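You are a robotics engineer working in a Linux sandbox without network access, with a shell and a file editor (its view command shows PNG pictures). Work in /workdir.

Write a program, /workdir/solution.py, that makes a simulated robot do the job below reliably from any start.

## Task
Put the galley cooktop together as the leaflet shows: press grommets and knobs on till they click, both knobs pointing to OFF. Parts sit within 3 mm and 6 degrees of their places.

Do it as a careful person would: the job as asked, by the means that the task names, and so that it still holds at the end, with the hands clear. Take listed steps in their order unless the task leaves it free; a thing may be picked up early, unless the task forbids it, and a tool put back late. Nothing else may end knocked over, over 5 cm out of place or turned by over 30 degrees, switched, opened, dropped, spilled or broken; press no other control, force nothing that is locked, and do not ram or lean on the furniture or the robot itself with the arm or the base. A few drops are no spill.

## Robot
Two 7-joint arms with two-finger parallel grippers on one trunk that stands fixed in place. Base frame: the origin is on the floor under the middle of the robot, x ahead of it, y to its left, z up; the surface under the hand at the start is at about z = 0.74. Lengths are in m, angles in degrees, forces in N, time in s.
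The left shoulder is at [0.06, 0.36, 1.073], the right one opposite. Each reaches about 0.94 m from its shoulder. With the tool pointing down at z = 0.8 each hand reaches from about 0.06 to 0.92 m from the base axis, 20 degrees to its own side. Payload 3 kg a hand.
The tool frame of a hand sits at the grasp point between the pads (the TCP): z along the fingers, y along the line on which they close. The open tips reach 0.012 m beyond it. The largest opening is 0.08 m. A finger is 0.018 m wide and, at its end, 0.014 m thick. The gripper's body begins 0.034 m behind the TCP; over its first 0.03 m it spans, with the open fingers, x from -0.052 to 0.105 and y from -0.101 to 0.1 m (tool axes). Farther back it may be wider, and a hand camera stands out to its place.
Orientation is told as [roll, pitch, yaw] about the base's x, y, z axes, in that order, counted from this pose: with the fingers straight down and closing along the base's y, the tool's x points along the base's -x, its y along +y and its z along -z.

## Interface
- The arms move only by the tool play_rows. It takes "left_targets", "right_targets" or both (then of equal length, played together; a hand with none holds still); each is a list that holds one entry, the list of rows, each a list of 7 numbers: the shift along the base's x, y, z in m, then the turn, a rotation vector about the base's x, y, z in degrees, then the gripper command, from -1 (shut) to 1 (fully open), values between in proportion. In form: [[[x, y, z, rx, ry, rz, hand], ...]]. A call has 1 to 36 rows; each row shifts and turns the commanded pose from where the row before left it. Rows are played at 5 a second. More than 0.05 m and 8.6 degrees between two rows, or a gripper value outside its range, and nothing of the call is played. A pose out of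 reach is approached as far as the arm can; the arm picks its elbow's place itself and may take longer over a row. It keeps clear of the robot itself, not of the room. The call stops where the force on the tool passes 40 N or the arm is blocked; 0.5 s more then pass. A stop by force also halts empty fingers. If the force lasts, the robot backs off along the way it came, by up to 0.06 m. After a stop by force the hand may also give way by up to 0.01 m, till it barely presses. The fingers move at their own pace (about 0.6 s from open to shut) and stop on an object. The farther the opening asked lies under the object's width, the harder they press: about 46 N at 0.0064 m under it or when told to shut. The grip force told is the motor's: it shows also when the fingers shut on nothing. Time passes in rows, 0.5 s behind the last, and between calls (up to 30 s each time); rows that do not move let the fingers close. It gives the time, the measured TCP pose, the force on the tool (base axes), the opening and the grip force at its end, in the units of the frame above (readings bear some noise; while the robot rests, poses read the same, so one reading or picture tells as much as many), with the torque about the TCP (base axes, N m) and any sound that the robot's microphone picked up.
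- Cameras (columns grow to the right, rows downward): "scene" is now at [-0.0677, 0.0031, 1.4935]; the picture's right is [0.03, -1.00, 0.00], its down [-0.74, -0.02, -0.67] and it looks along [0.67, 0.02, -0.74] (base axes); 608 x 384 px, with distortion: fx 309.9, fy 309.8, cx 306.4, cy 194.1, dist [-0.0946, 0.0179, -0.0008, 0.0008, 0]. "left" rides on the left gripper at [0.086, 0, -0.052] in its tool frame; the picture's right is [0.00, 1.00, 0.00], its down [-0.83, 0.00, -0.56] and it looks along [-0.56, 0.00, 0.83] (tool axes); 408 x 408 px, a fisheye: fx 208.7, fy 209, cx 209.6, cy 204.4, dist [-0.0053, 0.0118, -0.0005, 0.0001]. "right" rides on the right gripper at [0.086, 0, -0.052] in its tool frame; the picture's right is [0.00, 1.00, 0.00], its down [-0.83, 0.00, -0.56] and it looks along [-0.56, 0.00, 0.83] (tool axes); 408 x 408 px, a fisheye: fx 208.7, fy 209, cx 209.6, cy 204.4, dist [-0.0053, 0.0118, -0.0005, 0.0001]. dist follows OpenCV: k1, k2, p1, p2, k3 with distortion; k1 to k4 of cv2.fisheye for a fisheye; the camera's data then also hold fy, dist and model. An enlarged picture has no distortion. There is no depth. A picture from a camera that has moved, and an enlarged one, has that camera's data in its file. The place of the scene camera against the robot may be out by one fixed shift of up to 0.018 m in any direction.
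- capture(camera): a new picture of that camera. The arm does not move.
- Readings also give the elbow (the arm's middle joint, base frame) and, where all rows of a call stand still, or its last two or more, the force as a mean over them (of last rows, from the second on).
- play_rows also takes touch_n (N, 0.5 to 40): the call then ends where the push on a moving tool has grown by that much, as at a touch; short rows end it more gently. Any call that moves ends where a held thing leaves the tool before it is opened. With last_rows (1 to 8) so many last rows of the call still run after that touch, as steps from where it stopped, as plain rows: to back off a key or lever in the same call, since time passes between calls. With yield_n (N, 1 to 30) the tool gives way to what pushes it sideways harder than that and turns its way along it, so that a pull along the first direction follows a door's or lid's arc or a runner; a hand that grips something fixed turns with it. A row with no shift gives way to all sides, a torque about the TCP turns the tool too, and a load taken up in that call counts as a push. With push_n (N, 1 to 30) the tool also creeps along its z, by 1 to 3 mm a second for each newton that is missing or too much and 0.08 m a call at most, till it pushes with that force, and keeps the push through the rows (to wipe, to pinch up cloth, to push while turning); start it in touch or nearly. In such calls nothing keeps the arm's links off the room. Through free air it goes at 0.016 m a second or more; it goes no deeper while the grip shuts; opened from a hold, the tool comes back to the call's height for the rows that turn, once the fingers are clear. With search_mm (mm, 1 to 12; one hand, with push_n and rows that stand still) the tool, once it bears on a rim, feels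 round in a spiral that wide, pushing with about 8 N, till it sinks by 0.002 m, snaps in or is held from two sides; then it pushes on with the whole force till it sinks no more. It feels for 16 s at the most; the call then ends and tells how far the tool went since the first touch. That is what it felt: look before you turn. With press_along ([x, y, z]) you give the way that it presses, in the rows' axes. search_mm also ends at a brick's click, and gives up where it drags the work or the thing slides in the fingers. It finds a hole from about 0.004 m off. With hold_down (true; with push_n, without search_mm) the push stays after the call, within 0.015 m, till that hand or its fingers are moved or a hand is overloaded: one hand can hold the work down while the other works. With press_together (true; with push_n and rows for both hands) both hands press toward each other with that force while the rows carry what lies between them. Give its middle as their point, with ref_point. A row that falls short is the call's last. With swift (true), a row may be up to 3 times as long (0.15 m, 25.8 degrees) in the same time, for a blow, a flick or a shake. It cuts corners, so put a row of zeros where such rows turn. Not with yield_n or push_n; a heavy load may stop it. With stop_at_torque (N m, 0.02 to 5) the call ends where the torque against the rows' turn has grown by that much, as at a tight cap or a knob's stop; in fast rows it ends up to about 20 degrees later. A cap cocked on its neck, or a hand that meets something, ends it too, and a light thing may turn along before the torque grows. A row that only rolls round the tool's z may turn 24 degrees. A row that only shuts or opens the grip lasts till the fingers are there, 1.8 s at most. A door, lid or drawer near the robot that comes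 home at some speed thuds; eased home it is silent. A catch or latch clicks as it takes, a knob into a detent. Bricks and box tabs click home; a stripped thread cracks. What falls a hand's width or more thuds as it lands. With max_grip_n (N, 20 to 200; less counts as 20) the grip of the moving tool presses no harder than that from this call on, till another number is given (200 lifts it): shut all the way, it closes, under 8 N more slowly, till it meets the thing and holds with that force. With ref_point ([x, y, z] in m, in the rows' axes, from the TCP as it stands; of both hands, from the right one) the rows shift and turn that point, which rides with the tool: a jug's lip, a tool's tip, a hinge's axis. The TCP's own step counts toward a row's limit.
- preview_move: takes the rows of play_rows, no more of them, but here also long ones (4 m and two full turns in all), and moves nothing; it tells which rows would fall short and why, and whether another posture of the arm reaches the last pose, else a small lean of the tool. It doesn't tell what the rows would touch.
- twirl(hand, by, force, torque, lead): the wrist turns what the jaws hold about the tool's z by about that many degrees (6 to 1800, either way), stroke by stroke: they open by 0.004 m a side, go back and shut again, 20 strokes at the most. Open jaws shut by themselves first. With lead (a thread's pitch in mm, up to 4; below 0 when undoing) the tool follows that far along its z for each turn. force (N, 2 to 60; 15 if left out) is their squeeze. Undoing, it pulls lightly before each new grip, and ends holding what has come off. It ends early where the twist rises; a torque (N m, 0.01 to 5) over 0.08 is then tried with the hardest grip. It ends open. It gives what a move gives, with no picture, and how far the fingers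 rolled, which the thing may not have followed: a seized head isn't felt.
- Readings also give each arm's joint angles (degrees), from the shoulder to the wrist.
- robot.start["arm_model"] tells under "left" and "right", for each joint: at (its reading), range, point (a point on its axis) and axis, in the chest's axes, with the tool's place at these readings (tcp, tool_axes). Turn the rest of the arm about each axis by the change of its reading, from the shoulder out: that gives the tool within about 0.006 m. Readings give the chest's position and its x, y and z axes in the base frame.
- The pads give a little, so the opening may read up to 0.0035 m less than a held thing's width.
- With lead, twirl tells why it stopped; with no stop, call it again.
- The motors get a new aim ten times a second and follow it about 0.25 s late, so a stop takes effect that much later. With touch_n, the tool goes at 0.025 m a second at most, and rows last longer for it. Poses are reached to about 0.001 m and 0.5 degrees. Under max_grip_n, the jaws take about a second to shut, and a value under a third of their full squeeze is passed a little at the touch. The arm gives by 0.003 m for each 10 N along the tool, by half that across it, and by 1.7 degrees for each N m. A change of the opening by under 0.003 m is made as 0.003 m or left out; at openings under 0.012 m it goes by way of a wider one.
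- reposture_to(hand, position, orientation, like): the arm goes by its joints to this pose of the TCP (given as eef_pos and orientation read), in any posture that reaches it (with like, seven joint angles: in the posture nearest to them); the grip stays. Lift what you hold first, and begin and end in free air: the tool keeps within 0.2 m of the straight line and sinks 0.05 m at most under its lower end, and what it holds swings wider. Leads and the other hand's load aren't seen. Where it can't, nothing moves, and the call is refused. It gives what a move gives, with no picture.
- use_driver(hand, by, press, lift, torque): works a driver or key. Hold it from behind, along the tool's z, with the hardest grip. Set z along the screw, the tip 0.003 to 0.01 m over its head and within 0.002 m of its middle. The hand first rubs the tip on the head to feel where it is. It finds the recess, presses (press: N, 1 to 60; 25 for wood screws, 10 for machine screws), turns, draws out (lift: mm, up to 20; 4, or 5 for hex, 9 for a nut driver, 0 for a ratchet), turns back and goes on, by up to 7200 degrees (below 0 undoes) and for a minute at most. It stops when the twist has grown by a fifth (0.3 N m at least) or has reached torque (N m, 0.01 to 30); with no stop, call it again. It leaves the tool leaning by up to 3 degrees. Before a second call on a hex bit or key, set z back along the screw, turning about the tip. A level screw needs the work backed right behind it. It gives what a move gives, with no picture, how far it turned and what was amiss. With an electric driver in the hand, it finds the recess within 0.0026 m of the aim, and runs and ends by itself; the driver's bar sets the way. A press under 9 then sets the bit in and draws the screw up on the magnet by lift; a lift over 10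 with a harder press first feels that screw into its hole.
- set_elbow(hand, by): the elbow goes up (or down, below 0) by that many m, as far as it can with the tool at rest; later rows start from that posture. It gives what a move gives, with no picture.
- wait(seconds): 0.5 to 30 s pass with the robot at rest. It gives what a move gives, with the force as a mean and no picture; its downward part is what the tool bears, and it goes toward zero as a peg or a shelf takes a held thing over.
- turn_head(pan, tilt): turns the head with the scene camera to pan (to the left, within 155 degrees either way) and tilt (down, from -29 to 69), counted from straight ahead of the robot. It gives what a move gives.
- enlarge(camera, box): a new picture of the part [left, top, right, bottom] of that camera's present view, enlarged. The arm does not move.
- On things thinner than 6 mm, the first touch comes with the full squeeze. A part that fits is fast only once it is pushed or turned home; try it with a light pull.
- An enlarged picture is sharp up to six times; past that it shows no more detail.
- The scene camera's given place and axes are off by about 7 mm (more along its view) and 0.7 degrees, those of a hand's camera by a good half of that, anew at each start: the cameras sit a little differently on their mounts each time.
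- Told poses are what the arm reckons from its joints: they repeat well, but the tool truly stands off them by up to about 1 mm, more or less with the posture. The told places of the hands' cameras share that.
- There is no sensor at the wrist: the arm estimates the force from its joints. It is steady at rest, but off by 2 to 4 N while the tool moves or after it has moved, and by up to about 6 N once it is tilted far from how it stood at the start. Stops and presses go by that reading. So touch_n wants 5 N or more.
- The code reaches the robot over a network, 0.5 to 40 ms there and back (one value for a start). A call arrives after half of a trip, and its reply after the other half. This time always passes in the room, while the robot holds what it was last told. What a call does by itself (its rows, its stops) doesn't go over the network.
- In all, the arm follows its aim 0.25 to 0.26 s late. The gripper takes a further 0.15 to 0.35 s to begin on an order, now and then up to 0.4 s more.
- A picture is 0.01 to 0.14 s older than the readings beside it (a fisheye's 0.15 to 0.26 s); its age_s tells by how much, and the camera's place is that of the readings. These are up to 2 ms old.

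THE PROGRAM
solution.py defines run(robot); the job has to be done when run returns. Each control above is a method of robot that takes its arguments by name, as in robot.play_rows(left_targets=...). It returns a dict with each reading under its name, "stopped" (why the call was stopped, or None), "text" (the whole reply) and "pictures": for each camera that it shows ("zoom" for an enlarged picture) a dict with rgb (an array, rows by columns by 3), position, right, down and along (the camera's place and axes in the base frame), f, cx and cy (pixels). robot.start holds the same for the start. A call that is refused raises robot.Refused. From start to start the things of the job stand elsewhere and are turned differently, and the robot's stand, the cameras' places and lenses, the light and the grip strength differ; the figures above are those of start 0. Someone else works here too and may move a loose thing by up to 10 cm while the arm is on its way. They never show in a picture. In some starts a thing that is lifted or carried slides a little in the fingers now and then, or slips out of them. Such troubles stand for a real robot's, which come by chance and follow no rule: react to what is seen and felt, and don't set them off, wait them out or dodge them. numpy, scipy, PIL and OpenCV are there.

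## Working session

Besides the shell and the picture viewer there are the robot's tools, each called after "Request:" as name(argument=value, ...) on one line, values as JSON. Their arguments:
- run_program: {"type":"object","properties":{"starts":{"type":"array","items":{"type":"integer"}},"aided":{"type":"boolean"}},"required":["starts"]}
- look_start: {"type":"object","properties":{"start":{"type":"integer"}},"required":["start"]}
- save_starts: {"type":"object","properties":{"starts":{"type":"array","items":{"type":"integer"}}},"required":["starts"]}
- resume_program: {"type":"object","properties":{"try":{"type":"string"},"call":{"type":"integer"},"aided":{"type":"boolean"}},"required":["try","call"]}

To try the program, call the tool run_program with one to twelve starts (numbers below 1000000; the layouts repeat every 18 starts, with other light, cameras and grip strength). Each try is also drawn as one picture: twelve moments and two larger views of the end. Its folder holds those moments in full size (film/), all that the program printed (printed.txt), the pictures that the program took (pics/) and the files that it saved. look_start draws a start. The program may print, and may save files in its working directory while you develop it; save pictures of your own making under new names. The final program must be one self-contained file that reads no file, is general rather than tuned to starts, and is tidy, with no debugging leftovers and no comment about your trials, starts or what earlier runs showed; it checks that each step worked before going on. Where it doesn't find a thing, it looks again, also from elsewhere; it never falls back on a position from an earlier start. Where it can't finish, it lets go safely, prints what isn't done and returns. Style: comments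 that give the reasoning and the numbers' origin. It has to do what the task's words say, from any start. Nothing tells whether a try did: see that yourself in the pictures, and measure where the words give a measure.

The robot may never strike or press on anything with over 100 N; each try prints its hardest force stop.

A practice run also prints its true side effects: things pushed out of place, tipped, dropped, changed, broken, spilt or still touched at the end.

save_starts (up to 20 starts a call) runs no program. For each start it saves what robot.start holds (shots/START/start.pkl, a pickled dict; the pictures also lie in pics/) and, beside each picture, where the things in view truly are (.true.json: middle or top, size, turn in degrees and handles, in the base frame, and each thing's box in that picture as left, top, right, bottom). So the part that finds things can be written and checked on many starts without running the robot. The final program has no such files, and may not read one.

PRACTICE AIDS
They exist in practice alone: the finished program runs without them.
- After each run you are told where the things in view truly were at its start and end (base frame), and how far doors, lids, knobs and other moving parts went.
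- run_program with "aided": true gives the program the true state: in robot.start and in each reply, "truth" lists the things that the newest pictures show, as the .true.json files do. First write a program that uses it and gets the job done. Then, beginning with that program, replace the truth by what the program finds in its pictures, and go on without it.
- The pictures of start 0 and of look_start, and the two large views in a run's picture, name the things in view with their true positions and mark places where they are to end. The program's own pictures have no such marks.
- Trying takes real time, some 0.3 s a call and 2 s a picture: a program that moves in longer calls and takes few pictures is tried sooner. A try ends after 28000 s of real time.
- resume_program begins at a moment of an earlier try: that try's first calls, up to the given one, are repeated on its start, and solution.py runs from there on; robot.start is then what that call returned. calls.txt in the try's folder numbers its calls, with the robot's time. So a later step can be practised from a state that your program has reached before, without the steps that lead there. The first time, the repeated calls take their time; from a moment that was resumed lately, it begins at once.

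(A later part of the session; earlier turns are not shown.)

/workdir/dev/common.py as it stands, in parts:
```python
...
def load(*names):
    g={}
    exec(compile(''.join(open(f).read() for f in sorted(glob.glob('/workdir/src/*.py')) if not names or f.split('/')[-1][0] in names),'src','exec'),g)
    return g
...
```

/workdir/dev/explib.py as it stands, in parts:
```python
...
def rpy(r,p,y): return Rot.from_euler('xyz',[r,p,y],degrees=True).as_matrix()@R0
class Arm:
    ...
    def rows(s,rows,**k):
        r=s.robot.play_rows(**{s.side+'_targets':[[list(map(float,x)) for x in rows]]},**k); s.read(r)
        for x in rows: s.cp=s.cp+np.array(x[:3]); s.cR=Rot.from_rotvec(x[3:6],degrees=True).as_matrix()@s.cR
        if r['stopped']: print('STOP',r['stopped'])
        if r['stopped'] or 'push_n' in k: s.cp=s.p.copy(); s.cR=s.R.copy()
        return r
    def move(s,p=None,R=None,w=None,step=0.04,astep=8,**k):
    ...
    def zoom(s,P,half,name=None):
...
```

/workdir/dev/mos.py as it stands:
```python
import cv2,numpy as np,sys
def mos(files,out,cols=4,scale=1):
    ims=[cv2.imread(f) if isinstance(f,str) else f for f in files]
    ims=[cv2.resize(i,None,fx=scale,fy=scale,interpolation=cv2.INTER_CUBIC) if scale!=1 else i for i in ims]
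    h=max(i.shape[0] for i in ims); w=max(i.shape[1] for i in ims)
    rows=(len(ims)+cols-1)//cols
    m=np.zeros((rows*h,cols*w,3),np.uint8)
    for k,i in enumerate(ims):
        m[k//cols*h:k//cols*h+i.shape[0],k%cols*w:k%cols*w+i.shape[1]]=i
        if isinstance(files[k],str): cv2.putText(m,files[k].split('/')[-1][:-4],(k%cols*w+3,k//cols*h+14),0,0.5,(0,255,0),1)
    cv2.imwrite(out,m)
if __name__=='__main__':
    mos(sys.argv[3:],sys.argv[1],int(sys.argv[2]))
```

View /workdir/dev/m.png

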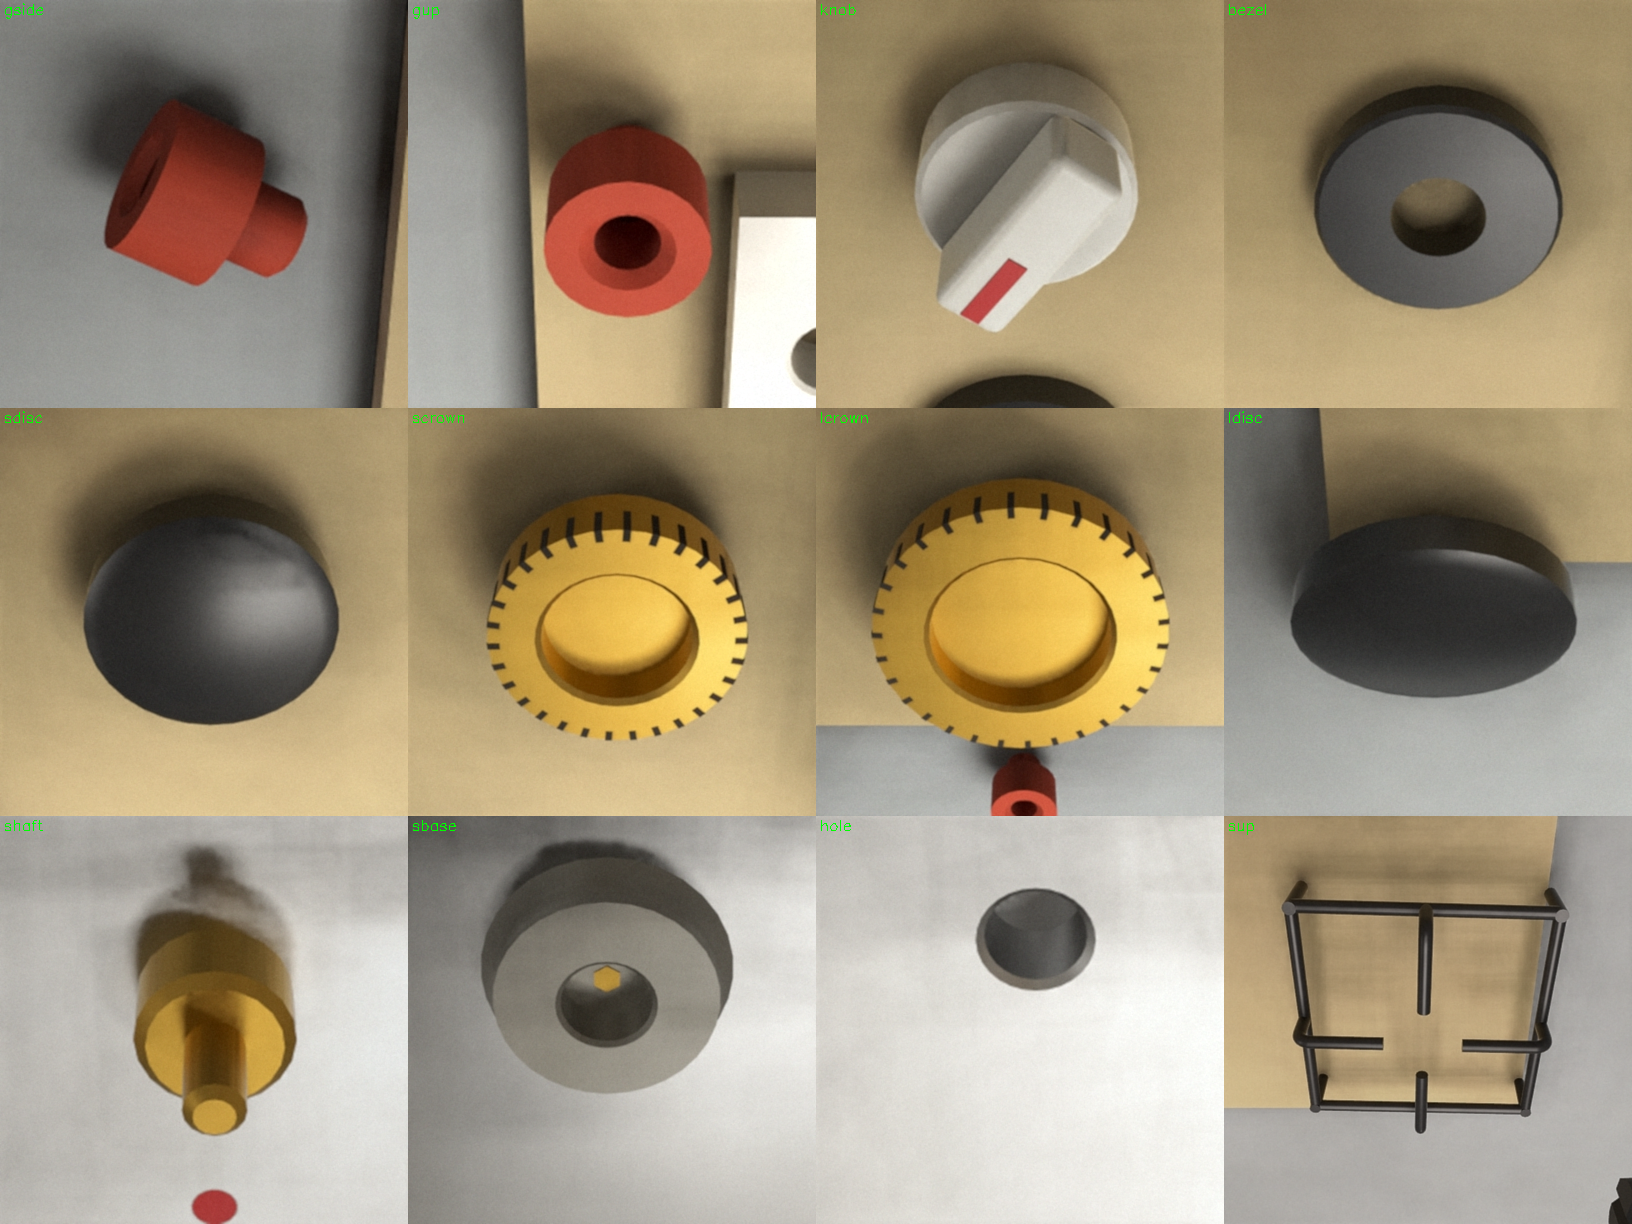

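```bash
cd /workdir; cp dev/explib.py solution.py; cat >> solution.py <<'EOF'
def run(robot):
    R=Arm(robot,'right'); L=Arm(robot,'left'); log=open('log.txt','w')
    def say(n,r):
        log.write('== '+n+'\n'+'\n'.join(l for l in r['text'].split('\n') if not any(k in l for k in('joint','elbow','chest','left_' if n[0]!='L' else 'right_','head pan','truth')))+'\n'+str({k:v for k,v in r.items() if k not in('text','pictures','truth') and 'left' not in k and 'right' not in k and 'chest' not in k})+'\n'); log.flush()
    B=np.array([0.46,0.03,0.797])
    L.move([0.36,0.5,1.0],step=0.048)
    def pick(A,p,yaw,w0,w1,n,grip=20):
        A.move([p[0],p[1],0.87],rpy(0,0,yaw),w=w0,step=0.048); A.move(p,step=0.03)
        A.g=w1/0.04-1; say(n+' grip',A.rows([[0]*6+[A.g]]*2,max_grip_n=grip)); A.move([p[0],p[1],0.87]); say(n+' lifted',A.r)
    def over(A,p,yaw,n):
        A.move([p[0],p[1],0.87],rpy(0,0,yaw),step=0.048); A.move(p,step=0.02); A.zoom(A.p-[0,0,0.015],0.035,n+'_hover')
    def leave(A,w,n):
        A.g=w/0.04-1; A.rows([[0]*6+[A.g]]); A.move(A.cp+[0,0,0.02]); z=A.zoom(A.p-[0,0,0.03],0.04,n+'_after')
        log.write(str([t for t in pickle.load(open(n+'_after.pkl','rb'))['truth'] if 'leaf' not in t['name'] and 'board' not in t['name']])+'\n'); A.move([*A.cp[:2],0.87])
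    S=lambda A,k:[[0]*6+[A.g]]*k
    # grommet 1: search
    pick(R,[0.333,-0.389,0.770],90,0.03,0.0,'g1')
    over(R,B+[0.0895,-0.1395,0.024],0,'g1')
    say('g1 search',R.rows(S(R,3),push_n=15,search_mm=4)); R.zoom(R.p-[0,0,0.015],0.035,'g1_in')
    say('g1 push',R.rows(S(R,8),push_n=30))
    leave(R,0.03,'g1')
    # grommet 2: plain rows
    pick(R,[0.657,-0.283,0.761],0,0.03,0.015,'g2')
    over(R,B+[-0.0255,-0.0245,0.024],0,'g2')
    say('g2 touch',R.rows([[0,0,-0.003,0,0,0,R.g]]*5,touch_n=8)); R.zoom(R.p-[0,0,0.015],0.035,'g2_in')
    say('g2 search',R.rows(S(R,3),push_n=10,search_mm=4))
    leave(R,0.03,'g2')
    R.move(B+[-0.0255,-0.0245,0.035],w=0.0); R.rows(S(R,2))
    say('g2 touch top',R.rows([[0,0,-0.004,0,0,0,R.g]]*5,touch_n=6))
    say('g2 press',R.rows(S(R,10),push_n=30))
    leave(R,0.03,'g2b')
    # small crown, disc
    pick(R,[0.512,-0.2,0.770],90,0.07,0.0,'c',40)
    over(R,B+[0.032,-0.082,0.035],0,'c')
    say('c touch',R.rows([[0,0,-0.003,0,0,0,R.g]]*6,touch_n=6))
    say('c search',R.rows(S(R,3),push_n=10,search_mm=4))
    leave(R,0.06,'c')
    pick(R,[0.475,-0.295,0.767],0,0.07,0.0,'d',40)
    over(R,B+[0.032,-0.082,0.046],0,'d')
    say('d touch',R.rows([[0,0,-0.003,0,0,0,R.g]]*6,touch_n=6))
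    say('d search',R.rows(S(R,3),push_n=10,search_mm=4))
    leave(R,0.06,'d')
    # support
    pick(L,[0.554-0.04*np.cos(np.radians(-2)),0.402-0.04*np.sin(np.radians(-2)),0.797],-2,0.03,0.0,'Ls',40)
    R.move([0.4,-0.29,0.9],step=0.048)
    L.move([*L.cp[:2],0.92]); L.move(B+[0.032-0.04,-0.082,0.12],rpy(0,0,0),step=0.048); L.move(B+[0.032-0.04,-0.082,0.063],step=0.02); L.zoom(L.p-[-0.04,0,0.04],0.1,'s_hover')
    say('Ls touch',L.rows([[0,0,-0.003,0,0,0,L.g]]*7,touch_n=6))
    say('Ls search',L.rows(S(L,3),push_n=10,search_mm=4))
    leave(L,0.03,'s'); L.move([*L.cp[:2],0.92]); L.zoom(B+[0.032,-0.082,0.02],0.1,'s_after2'); L.move([0.36,0.5,1.0],step=0.048)
    # bezel, knob
    pick(R,[0.405,-0.29,0.7625],0,0.065,0.0,'b',40)
    over(R,B+[-0.086,-0.06,0.037],0,'b')
    say('b touch',R.rows([[0,0,-0.003,0,0,0,R.g]]*9,touch_n=6))
    say('b search',R.rows(S(R,3),push_n=10,search_mm=4))
    leave(R,0.06,'b')
    R.move([0.335,-0.29,0.87],rpy(0,0,-35),step=0.048); R.zoom([0.335,-0.29,0.77],0.04,'k_pre')
    pick(R,[0.335,-0.29,0.772],-35,0.04,0.0,'k',60)
    over(R,B+[-0.086,-0.06,0.046],0,'k')
    say('k touch',R.rows([[0,0,-0.003,0,0,0,R.g]]*6,touch_n=6))
    say('k search',R.rows(S(R,3),push_n=30,search_mm=4))
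    leave(R,0.04,'k')
    R.move([0.4,-0.4,0.95],step=0.048)
EOF
```

```text
(no output)
```

Request:
run_program(starts=[3], aided=true)

```text
start 3: the program ran to its end; ended at 184 s after 110 calls; force stops 2, the hardest at 40 N; side effects: none; picture: runs/008_start3/film.png
truly, at the start (base frame, m): pan support middle [0.376, 0.409, 0.768], turned 30.0 degrees; pan support middle [0.554, 0.402, 0.772], turned 88.0 degrees; large burner crown middle [0.593, -0.284, 0.759], turned 135.0 degrees; large burner disc middle [0.644, -0.379, 0.753], turned -120.0 degrees; small burner crown middle [0.512, -0.2, 0.759], turned -124.0 degrees; small burner disc middle [0.475, -0.295, 0.756], turned -90.0 degrees; knob bezel middle [0.405, -0.205, 0.753], turned -90.0 degrees; knob bezel middle [0.405, -0.29, 0.753], turned -90.0 degrees; rubber grommet middle [0.333, -0.389, 0.758], turned -91.0 degrees; rubber grommet middle [0.409, -0.419, 0.748], turned -28.0 degrees; rubber grommet middle [0.422, -0.334, 0.757], turned 170.0 degrees; rubber grommet middle [0.657, -0.283, 0.749], turned -168.0 degrees; cooktop knob middle [0.296, 0.102, 0.759], turned 111.0 degrees; cooktop knob middle [0.335, -0.29, 0.762], turned -125.0 degrees; galley cooktop leaflet middle [0.794, 0.011, 0.873], turned -90.0 degrees; cooktop body middle [0.46, 0.03, 0.783], turned -90.0 degrees
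truly, at the end (base frame, m): pan support middle [0.376, 0.41, 0.768], turned 30.0 degrees; pan support middle [0.491, -0.052, 0.821], turned 90.0 degrees; large burner crown middle [0.593, -0.284, 0.759], turned 135.0 degrees; large burner disc middle [0.645, -0.379, 0.753], turned -121.0 degrees; small burner crown middle [0.492, -0.052, 0.809], turned 146.0 degrees; small burner disc middle [0.492, -0.052, 0.821], turned -97.0 degrees; knob bezel middle [0.405, -0.205, 0.753], turned -90.0 degrees; knob bezel middle [0.374, -0.03, 0.801], turned -103.0 degrees; rubber grommet middle [0.549, -0.11, 0.799], turned 180.0 degrees; rubber grommet middle [0.409, -0.419, 0.748], turned -28.0 degrees; rubber grommet middle [0.425, -0.334, 0.758], turned 171.0 degrees; rubber grommet middle [0.435, 0.005, 0.798], turned -166.0 degrees; cooktop knob middle [0.296, 0.102, 0.759], turned 111.0 degrees; cooktop knob middle [0.374, -0.03, 0.819], turned -90.0 degrees
STOP stopped in row 3 (right hand): it sank and bears again, or is held from two sides; the commanded pose is now the measured one
STOP stopped in row 4 (right hand): the force on the tool passed its limit at 40 N (the readings are from after the stop); the commanded pose is now the measured one
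STOP stopped in row 5 (right hand): the force on the tool changed by as much as was asked; the commanded pose now lies on the row's line, as far along as the tool got
STOP stopped in row 3 (right hand): it sank and bears again, or is held from two sides; the commanded pose is now the measured one
STOP stopped in row 5 (right hand): the force on the tool changed by as much as was asked; the commanded pose now lies on the row's line, as far along as the tool got
STOP stopped in row 5 (right hand): the force on the tool passed its limit at 40 N (the readings are from after the stop); the commanded pose is now the measured one
STOP stopped in row 6 (right hand): the force on the tool changed by as much as was asked; the commanded pose now lies on the row's line, as far along as the tool got
STOP stopped in row 2 (right hand): the force on the tool changed by as much as was asked; the commanded pose now lies on the row's line, as far along as the tool got
STOP stopped in row 3 (right hand): it sank and bears again, or is held from two sides; the commanded pose is now the measured one
STOP stopped in row 7 (left hand): the force on the tool changed by as much as was asked; the commanded pose now lies on the row's line, as far along as the tool got
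STOP stopped in row 3 (left hand): it sank and bears again, or is held from two sides; the commanded pose is now the measured one
STOP stopped in row 8 (right hand): the force on the tool changed by as much as was asked; the commanded pose now lies on the row's line, as far along as the tool got
STOP stopped in row 3 (right hand): it sank and bears again, or is held from two sides; the commanded pose is now the measured one
STOP stopped in row 6 (right hand): the force on the tool changed by as much as was asked; the commanded pose now lies on the row's line, as far along as the tool got
STOP stopped in row 3 (right hand): it sank and bears again, or is held from two sides; the commanded pose is now the measured one
```

```bash
cd /workdir/runs/008_start3; grep -v '^\[{' log.txt | grep -v "^{" | cut -c1-260 | tr '\n' ' ' | sed 's/== /\n== /g; s/right_//g; s/left_//g' | cut -c1-620; grep "^{" log.txt | sed -n 3,4p; python ../../dev/mos.py ../../dev/m.png 5 g1_hover.png g1_in.png g1_after.png g2_hover.png g2_in.png g2_after.png g2b_after.png c_hover.png c_after.png d_hover.png d_after.png s_hover.png s_after.png s_after2.png b_hover.png b_after.png k_pre.png k_hover.png k_after.png
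```

```text
== g1 grip clock: 11.5 eef_pos: [0.3332, -0.3884, 0.7708] orientation: [0.1, 0.2, 89.9] contact_force: [-1.3, -0.4, 0.3] mean force: [-1.29, -0.32, 0.38] moment: [0.03, -0.14, -0.02] gripper_width: 0.0115 grasp_force: 16.8 
== g1 lifted clock: 13.3 eef_pos: [0.3329, -0.3887, 0.8705] orientation: [0.0, 0.2, 89.8] contact_force: [-1.9, -0.5, -0.8] moment: [-0.07, -0.18, -0.07] gripper_width: 0.0109 grasp_force: 18.1 
== g1 search clock: 20.5 eef_pos: [0.5509, -0.11, 0.8114] orientation: [-0.1, -0.2, -0.2] contact_force: [0.5, 1.0, 2.6] mean force: [0.62, 0.0, 5.88] moment: [-0.17, 0.32, -0.03] gripper_width: 0.0161 grasp_force: 23.1 the right tool went since the first touch: [0.0006, -0.0009, -0.0053] stopped in row 3 (right hand): it sank and bears again, or is held from two sides; the commanded pose is now the measured one 
== g1 push clock: 21.9 eef_pos: [0.5516, -0.1101, 0.8095] orientation: [-0.2, -0.2, -0.3] contact_force: [0.3, 0.4, 2.1] mean force: [-2.29, 0.01, 16.0] moment: [-0.17, 0.21, -0.04] gripper_width: 0.0164 grasp_force: 20.2 stops so far: 1, the hardest at 40 N stopped in row 4 (right hand): the force on the tool passed its limit at 40 N (the readings are from after the stop); the commanded pose is now the measured one 
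== g2 grip clock: 29.9 eef_pos: [0.6576, -0.2831, 0.7605] orientation: [-0.1, -0.1, -0.2] contact_force: [-1.3, 0.9, -0.8] mean force: [-1.22, 0.87, -0.67] moment: [-0.08, -0.17, 0.0] gripper_width: 0.0139 grasp_force: 5.1 stops so far: 1, the hardest at 40 N 
== g2 lifted clock: 31.3 eef_pos: [0.6574, -0.2833, 0.8694] orientation: [-0.2, -0.2, -0.2] contact_force: [-0.3, -0.2, 0.6] moment: [0.0, -0.09, -0.13] gripper_width: 0.0139 grasp_force: 4.4 stops so far: 1, the hardest at 40 N 
== g2 touch clock: 36.5 eef_pos: [0.4357, 0.0053, 0.8104] orientation: [-0.2, 0.0, 0.1] contact_force: [0.8, -0.2, 1.0] moment: [-0.03, 0.1, 0.1] gripper_width: 0.0158 grasp_force: 12.2 stops so far: 1, the hardest at 40 N stopped in row 5 (right hand): the force on the tool changed by as much as was asked; the commanded pose now lies on the row's line, as far along as the tool got 
== g2 search clock: 43.6 eef_pos: [0.4353, 0.0053, 0.8093] orientation: [-0.3, 0.0, -0.1] contact_force: [-0.8, 0.6, 0.1] mean force: [-0.3, -1.36, 8.71] moment: [-0.07, -0.13, -0.09] gripper_width: 0.0161 grasp_force: 9.2 the right tool went since the first touch: [-0.0004, 0.0, -0.001] stops so far: 1, the hardest at 40 N stopped in row 3 (right hand): it sank and bears again, or is held from two sides; the commanded pose is now the measured one 
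== g2 touch top clock: 50.1 eef_pos: [0.4353, 0.0053, 0.8207] orientation: [-0.4, 0.0, -0.1] contact_force: [-0.5, 0.5, 0.8] moment: [0.03, -0.08, 0.01] gripper_width: 0.0 grasp_force: 18.7 stops so far: 1, the hardest at 40 N stopped in row 5 (right hand): the force on the tool changed by as much as was asked; the commanded pose now lies on the row's line, as far along as the tool got 
== g2 press clock: 52.6 eef_pos: [0.435, 0.0054, 0.8193] orientation: [-0.3, -0.1, -0.1] contact_force: [-6.9, -5.2, 28.2] mean force: [-7.03, -4.95, 26.98] moment: [-0.03, 0.09, 0.04] gripper_width: 0.0 grasp_force: 18.7 heard: snap stops so far: 1, the hardest at 40 N 
== c grip clock: 63.1 eef_pos: [0.512, -0.1999, 0.7616] orientation: [0.0, 0.3, 89.8] contact_force: [-0.1, 1.4, 0.6] mean force: [-0.32, 1.73, 0.87] moment: [-0.19, 0.05, -0.05] gripper_width: 0.0431 grasp_force: 41.8 stops so far: 2, the hardest at 40 N 
== c lifted clock: 64.4 eef_pos: [0.5119, -0.2, 0.8693] orientation: [0.0, 0.3, 89.8] contact_force: [0.0, 0.3, -0.4] moment: [-0.04, 0.01, -0.21] gripper_width: 0.0431 grasp_force: 42.2 stops so far: 2, the hardest at 40 N 
== c touch clock: 70.4 eef_pos: [0.492, -0.0522, 0.8203] orientation: [-0.1, 0.0, 0.2] contact_force: [-1.0, 0.8, 1.5] moment: [-0.2, 0.06, 0.1] gripper_width: 0.0431 grasp_force: 42.4 stops so far: 2, the hardest at 40 N stopped in row 6 (right hand): the force on the tool changed by as much as was asked; the commanded pose now lies on the row's line, as far along as the tool got 
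== c search clock: 84.1 eef_pos: [0.4885, -0.0611, 0.8203] orientation: [0.0, 0.0, 0.5] contact_force: [0.5, -2.3, 8.6] mean force: [-0.92, 0.85, 7.58] moment: [0.21, 0.02, -0.01] gripper_width: 0.0431 grasp_force: 42.1 the right tool went since the first touch: [-0.0034, -0.0088, 0.0] stops so far: 2, the hardest at 40 N 
== d grip clock: 93.0 eef_pos: [0.4738, -0.2935, 0.7643] orientation: [0.0, 0.1, 0.1] contact_force: [0.2, 0.6, 1.1] mean force: [0.1, 0.51, 1.23] moment: [-0.09, 0.15, 0.07] gripper_width: 0.0428 grasp_force: 42.1 stops so far: 2, the hardest at 40 N 
== d lifted clock: 94.3 eef_pos: [0.4731, -0.2942, 0.8673] orientation: [0.0, 0.1, 0.1] contact_force: [0.7, -0.1, -0.8] moment: [0.05, 0.05, -0.12] gripper_width: 0.0428 grasp_force: 41.7 stops so far: 2, the hardest at 40 N 
== d touch clock: 98.4 eef_pos: [0.4911, -0.051, 0.844] orientation: [0.0, -0.2, 0.0] contact_force: [0.3, -0.4, 0.9] moment: [0.01, -0.03, -0.1] gripper_width: 0.0425 grasp_force: 41.5 stops so far: 2, the hardest at 40 N stopped in row 2 (right hand): the force on the tool changed by as much as was asked; the commanded pose now lies on the row's line, as far along as the tool got 
== d search clock: 110.3 eef_pos: [0.4904, -0.0533, 0.8317] orientation: [1.7, 0.2, -0.4] contact_force: [-1.0, 0.6, 3.0] mean force: [0.18, 0.1, 6.92] moment: [-0.08, 0.0, -0.09] gripper_width: 0.0425 grasp_force: 40.4 the right tool went since the first touch: [-0.0005, -0.0023, -0.0124] stops so far: 2, the hardest at 40 N stopped in row 3 (right hand): it sank and bears again, or is held from two sides; the commanded pose is now the measured one 
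== Ls grip clock: 117.7 eef_pos: [0.514, 0.4029, 0.7964] orientation: [0.1, 0.0, -1.7] contact_force: [0.0, -0.3, -0.5] mean force: [-0.05, -0.39, -0.49] moment: [0.22, -0.03, 0.01] gripper_width: 0.005 grasp_force: 42.5 stops so far: 2, the hardest at 40 N 
== Ls lifted clock: 118.8 eef_pos: [0.5134, 0.4029, 0.8698] orientation: [0.1, 0.2, -1.7] contact_force: [0.1, -0.7, -3.1] moment: [0.17, -0.01, 0.04] gripper_width: 0.005 grasp_force: 41.8 stops so far: 2, the hardest at 40 N 
== Ls touch clock: 128.0 eef_pos: [0.4514, -0.0523, 0.8451] orientation: [0.0, -0.1, 0.1] contact_force: [-0.7, -1.8, -2.0] moment: [0.3, 0.01, 0.05] gripper_width: 0.005 grasp_force: 41.5 stops so far: 2, the hardest at 40 N stopped in row 7 (left hand): the force on the tool changed by as much as was asked; the commanded pose now lies on the row's line, as far along as the tool got 
== Ls search clock: 133.4 eef_pos: [0.4503, -0.0519, 0.845] orientation: [-0.5, -0.7, -0.2] contact_force: [1.1, -1.5, -1.9] mean force: [-1.32, -2.26, 5.85] moment: [-0.03, -0.03, 0.0] gripper_width: 0.005 grasp_force: 41.9 the left tool went since the first touch: [-0.0014, 0.0005, 0.0003] stops so far: 2, the hardest at 40 N stopped in row 3 (left hand): it sank and bears again, or is held from two sides; the commanded pose is now the measured one 
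== b grip clock: 145.2 eef_pos: [0.4048, -0.2898, 0.7615] orientation: [-0.1, 0.1, 0.1] contact_force: [0.1, 0.1, 0.2] mean force: [0.24, 0.06, 0.09] moment: [0.02, 0.03, 0.01] gripper_width: 0.0431 grasp_force: 42.3 stops so far: 2, the hardest at 40 N 
== b lifted clock: 146.5 eef_pos: [0.4049, -0.2889, 0.8694] orientation: [-0.1, 0.1, 0.0] contact_force: [-0.3, -0.1, -0.1] moment: [-0.01, -0.09, -0.1] gripper_width: 0.0431 grasp_force: 41.7 stops so far: 2, the hardest at 40 N 
== b touch clock: 151.6 eef_pos: [0.3742, -0.0299, 0.8163] orientation: [-0.1, 0.0, 0.1] contact_force: [-1.2, 1.2, -1.2] moment: [-0.13, -0.21, -0.19] gripper_width: 0.0425 grasp_force: 40.5 stops so far: 2, the hardest at 40 N stopped in row 8 (right hand): the force on the tool changed by as much as was asked; the commanded pose now lies on the row's line, as far along as the tool got 
== b search clock: 156.4 eef_pos: [0.3739, -0.031, 0.8099] orientation: [0.0, -0.4, -0.5] contact_force: [-0.9, 2.4, -0.2] mean force: [-1.25, 0.74, 5.4] moment: [-0.1, -0.13, -0.06] gripper_width: 0.0425 grasp_force: 40.1 the right tool went since the first touch: [-0.0003, -0.0009, 0.0] stops so far: 2, the hardest at 40 N stopped in row 3 (right hand): it sank and bears again, or is held from two sides; the commanded pose is now the measured one 
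== k grip clock: 165.6 eef_pos: [0.3348, -0.2904, 0.7726] orientation: [0.0, 0.0, -34.8] contact_force: [0.0, -0.7, 0.7] mean force: [-0.04, -0.63, 0.75] moment: [0.02, -0.02, 0.0] gripper_width: 0.0325 grasp_force: 41.9 stops so far: 2, the hardest at 40 N 
== k lifted clock: 166.9 eef_pos: [0.3344, -0.2899, 0.87] orientation: [0.1, 0.0, -34.9] contact_force: [0.3, -0.7, 0.5] moment: [0.04, 0.02, -0.09] gripper_width: 0.0325 grasp_force: 42.1 stops so far: 2, the hardest at 40 N 
== k touch clock: 171.7 eef_pos: [0.3738, -0.0305, 0.8307] orientation: [0.2, 0.1, -0.1] contact_force: [0.5, -0.1, -0.1] moment: [-0.1, -0.15, 0.04] gripper_width: 0.0325 grasp_force: 41.9 stops so far: 2, the hardest at 40 N stopped in row 6 (right hand): the force on the tool changed by as much as was asked; the commanded pose now lies on the row's line, as far along as the tool got 
== k search clock: 178.4 eef_pos: [0.3741, -0.0304, 0.8293] orientation: [-0.2, 0.1, -0.2] contact_force: [0.1, 0.7, 0.7] mean force: [-0.78, -1.41, 8.75] moment: [0.07, -0.03, 0.01] gripper_width: 0.0325 grasp_force: 41.9 the right tool went since the first touch: [0.0003, 0.0, -0.0012] heard: snap stops so far: 2, the hardest at 40 N stopped in row 3 (right hand): it sank and bears again, or is held from two sides; the commanded pose is now the measured one 
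{'stopped': 'stopped in row 3 (right hand): it sank and bears again, or is held from two sides; the commanded pose is now the measured one', 'clock': 20.5, 'head pan, tilt': [1.2, 53.9]}
{'stopped': 'stopped in row 4 (right hand): the force on the tool passed its limit at 40 N (the readings are from after the stop); the commanded pose is now the measured one', 'clock': 21.9, 'head pan, tilt': [1.2, 53.9], 'stops so far': '1, the hardest at 40 N'}
```

View /workdir/dev/m.png

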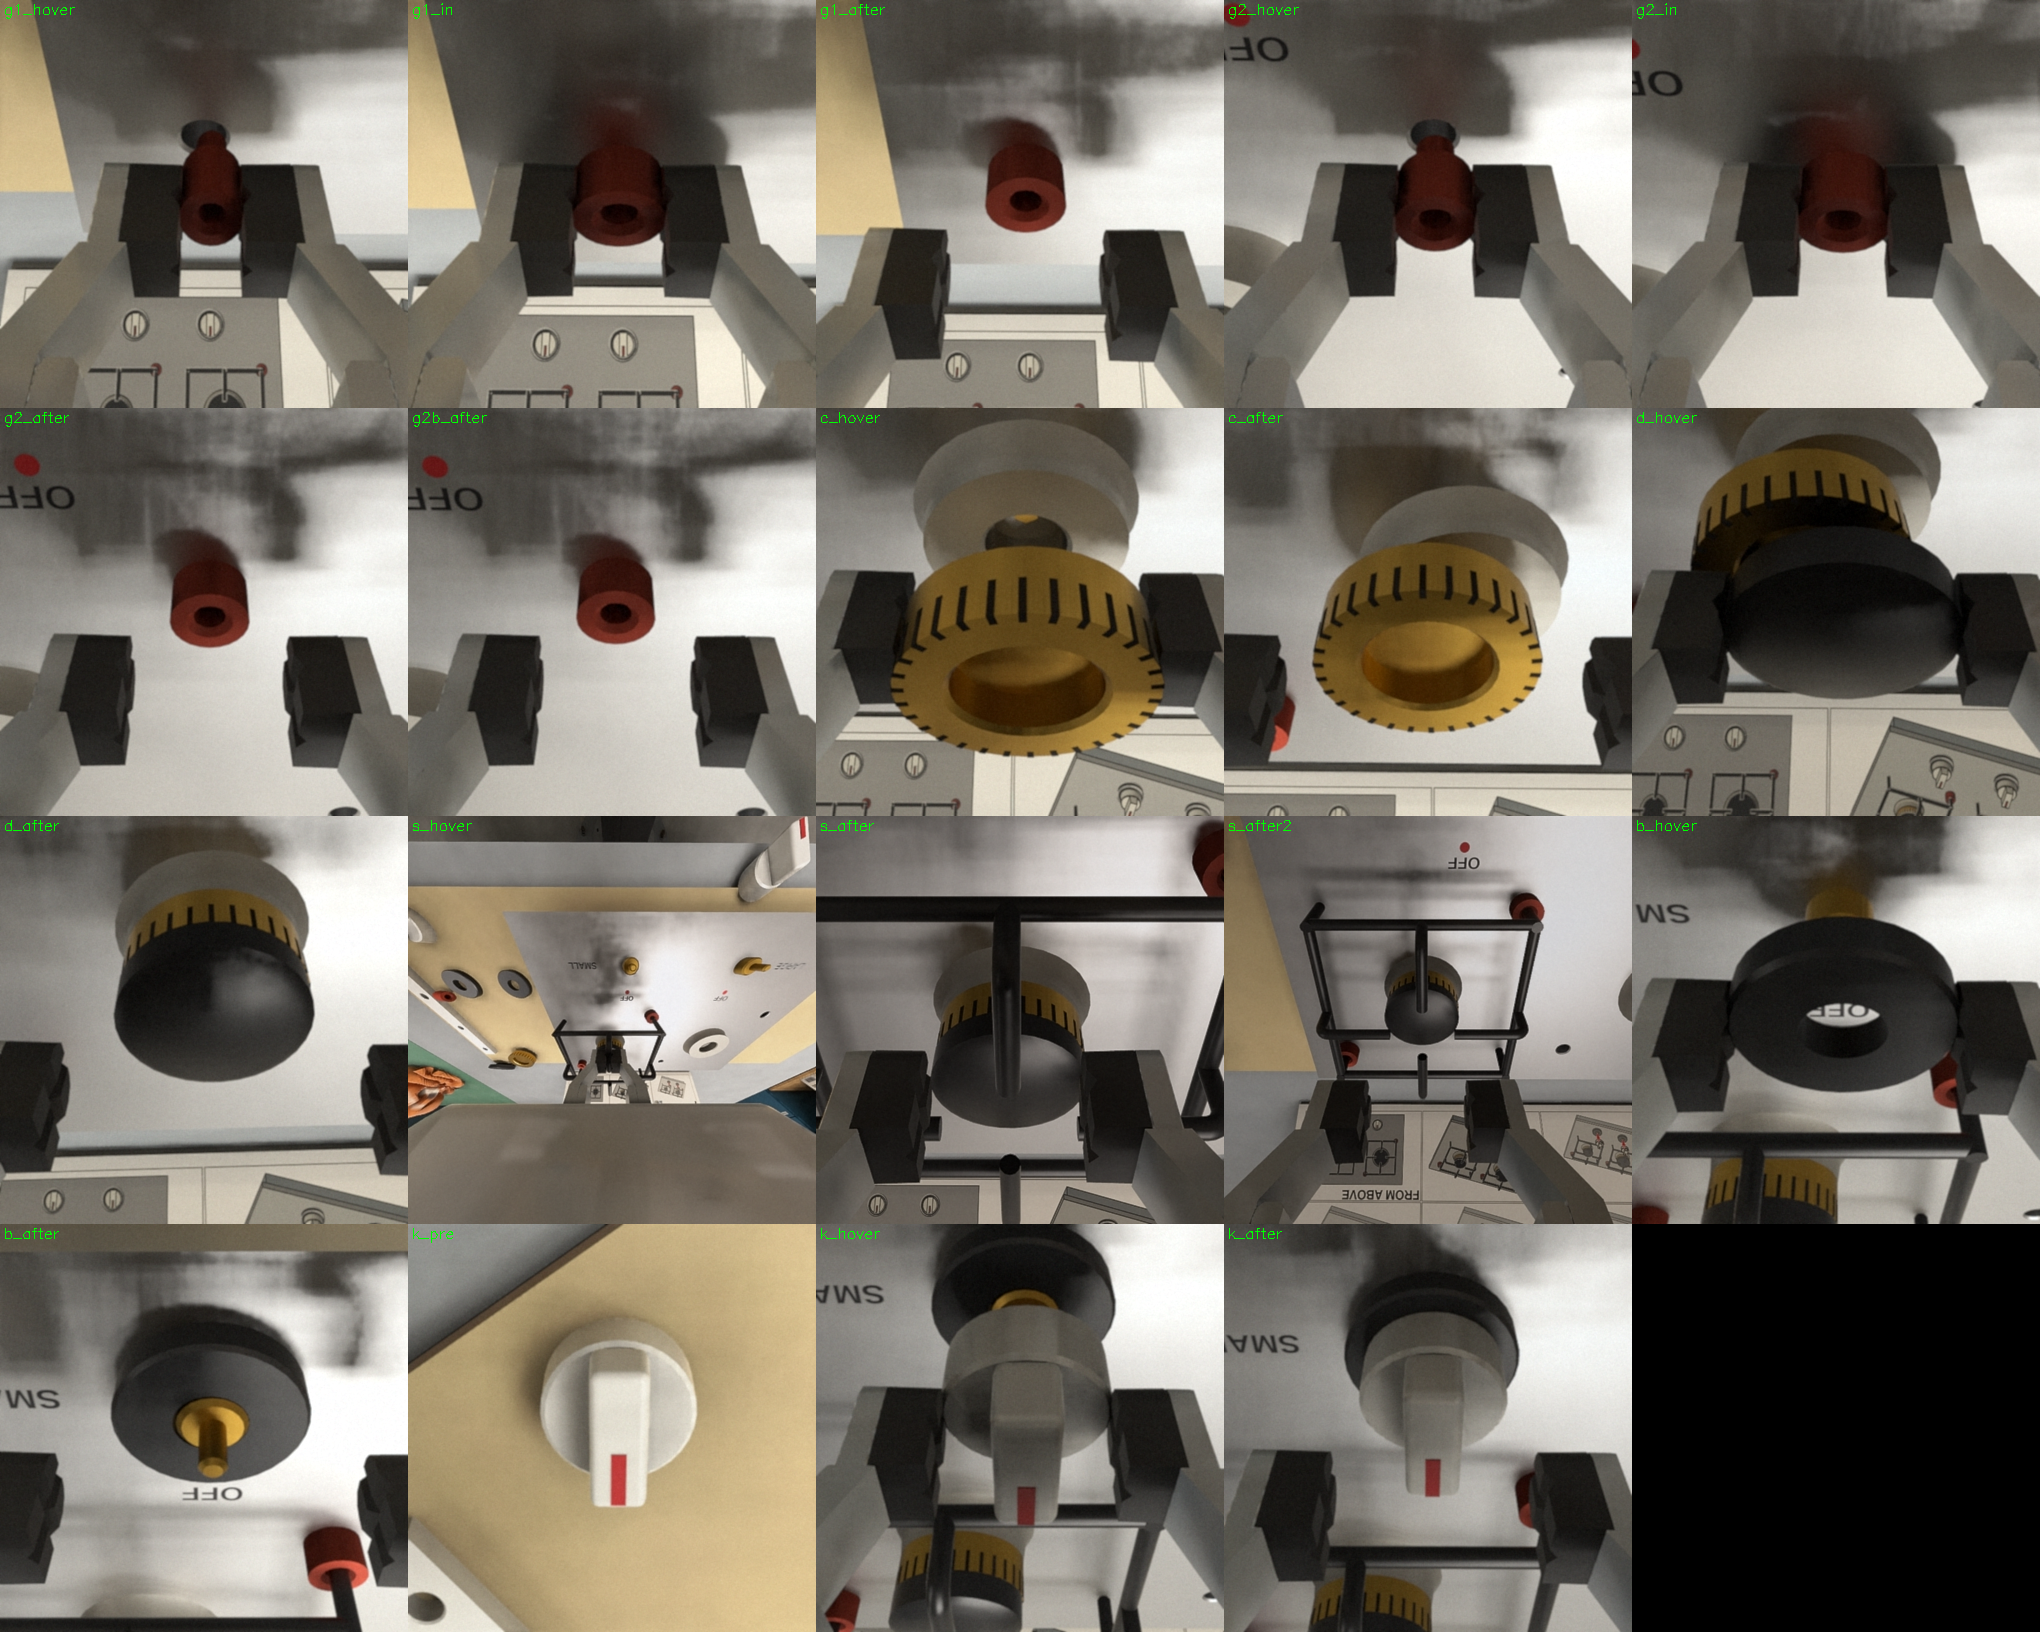

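```bash
cd /workdir; python - <<'EOF'
import sys,pickle,cv2
sys.path.insert(0,'dev')
from mos import mos
ims=[f'runs/006_start3/{n}_a.png' for n in('grommet','scrown','lcrown','sdisc','bezel')]
mos(ims,'dev/m.png',5)
import glob
print(glob.glob('runs/005_start3/hand*'))
a=[]
for f in sorted(glob.glob('runs/005_start3/hand*.pkl'))[:4]:
    a.append(cv2.resize(pickle.load(open(f,'rb'))['rgb'][...,::-1],None,fx=1,fy=1))
d=pickle.load(open('runs/007_start1/data.pkl','rb')); a.append(d['left'][1]['rgb'][...,::-1])
mos(ims+a,'dev/m.png',5)
EOF
```

```text
['runs/005_start3/hand5.png', 'runs/005_start3/hand2.png', 'runs/005_start3/hand7.pkl', 'runs/005_start3/hand7.png', 'runs/005_start3/hand6.png', 'runs/005_start3/hand1.png', 'runs/005_start3/hand4.pkl', 'runs/005_start3/hand0.png', 'runs/005_start3/hand3.pkl', 'runs/005_start3/hand4.png', 'runs/005_start3/hand2.pkl', 'runs/005_start3/hand0.pkl', 'runs/005_start3/hand1.pkl', 'runs/005_start3/hand3.png', 'runs/005_start3/hand6.pkl', 'runs/005_start3/hand5.pkl']
```

View /workdir/dev/m.png

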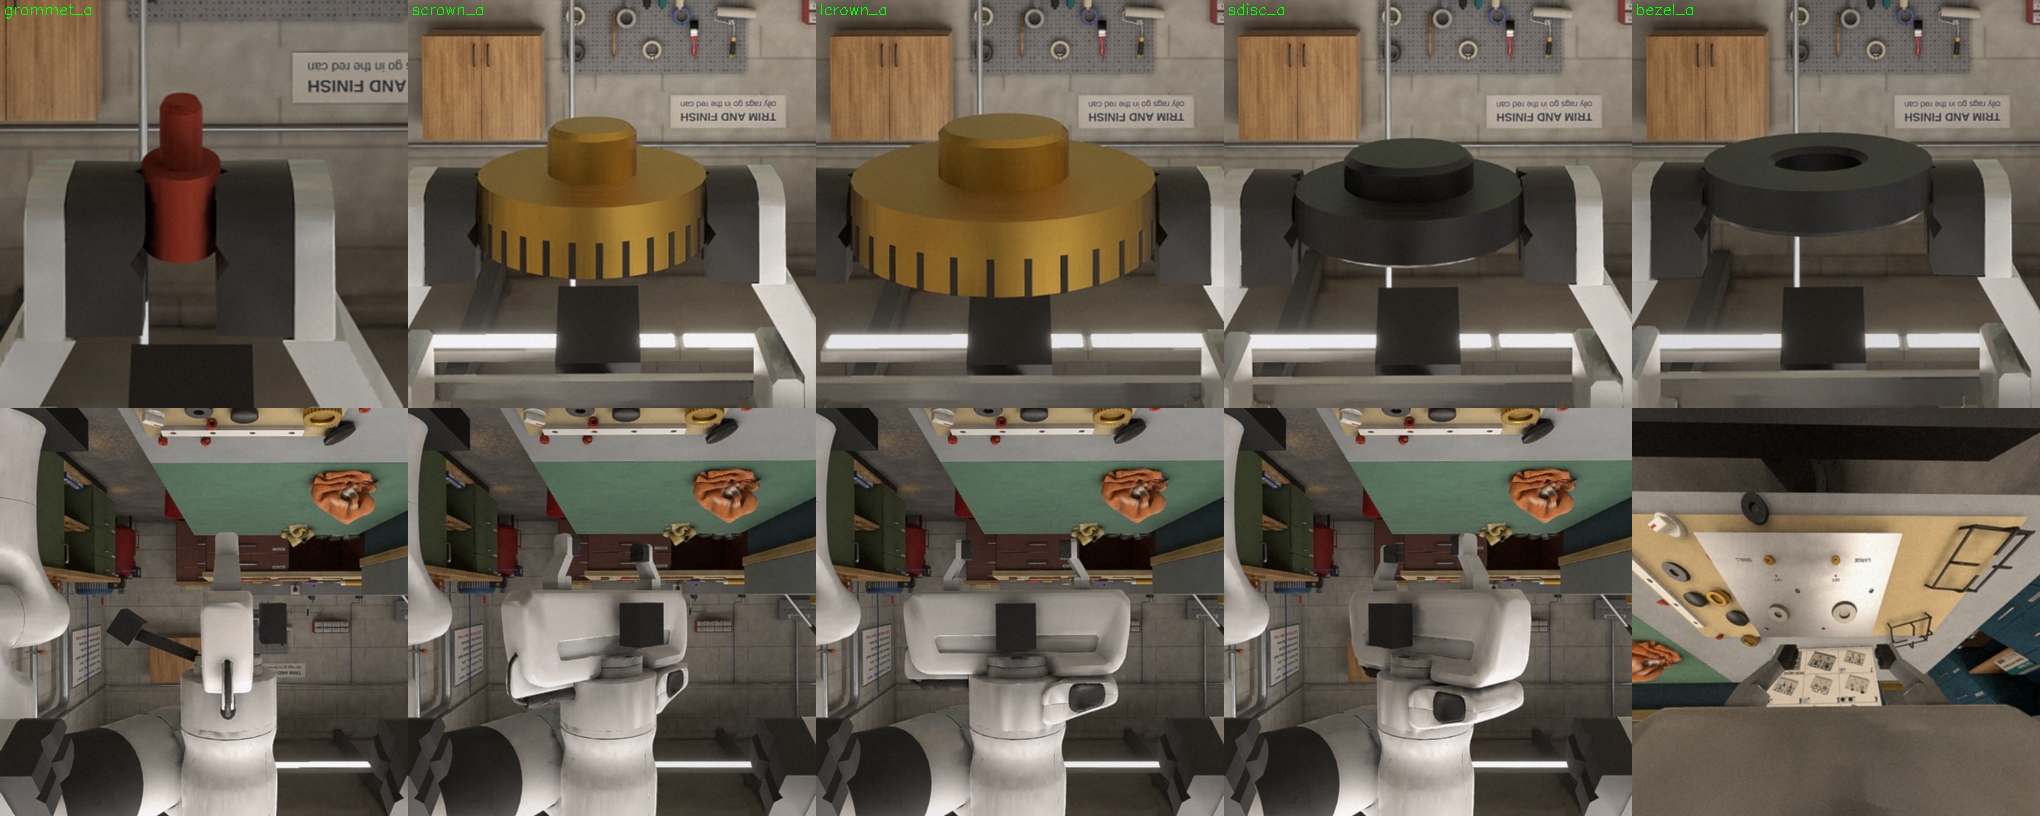

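```bash
cd /workdir; cp dev/explib.py solution.py; cat >> solution.py <<'EOF'
def run(robot):
    R=Arm(robot,'right'); L=Arm(robot,'left'); data={}
    T={x['name']:x for x in robot.start['truth']}
    B=np.array(T['cooktop body']['centre']); B[2]=0.797
    L.move([0.36,0.5,1.1],step=0.048)
    for A,sg in((R,-1),(L,1)):
        vs=[]
        def shot(box):
            z=robot.enlarge(camera=A.side,box=box)['pictures']['zoom']; vs.append(dict(z,tool=(A.p,A.R),w=A.w,box=box))
        A.move([B[0]-0.03,B[1]+sg*0.06,0.87],rpy(0,0,0),step=0.048); A.rows([[0]*6+[A.g]]*2)
        shot([105,200,315,360]); shot([100,90,320,310])
        A.move(w=0.04); A.rows([[0]*6+[A.g]]*2); shot([140,215,280,355])
        for yaw in (-sg*90,-sg*180):
            A.move([B[0]-0.02,B[1]+sg*0.03,0.90],rpy(0,0,yaw),w=0.08); A.rows([[0]*6+[A.g]]*2); shot([100,90,320,310]); shot([105,200,315,360])
        data[A.side]=vs
        if sg<0: A.move([0.4,-0.5,1.0],step=0.048)
    pickle.dump(data,open('data.pkl','wb'))
EOF
```

```text
(no output)
```

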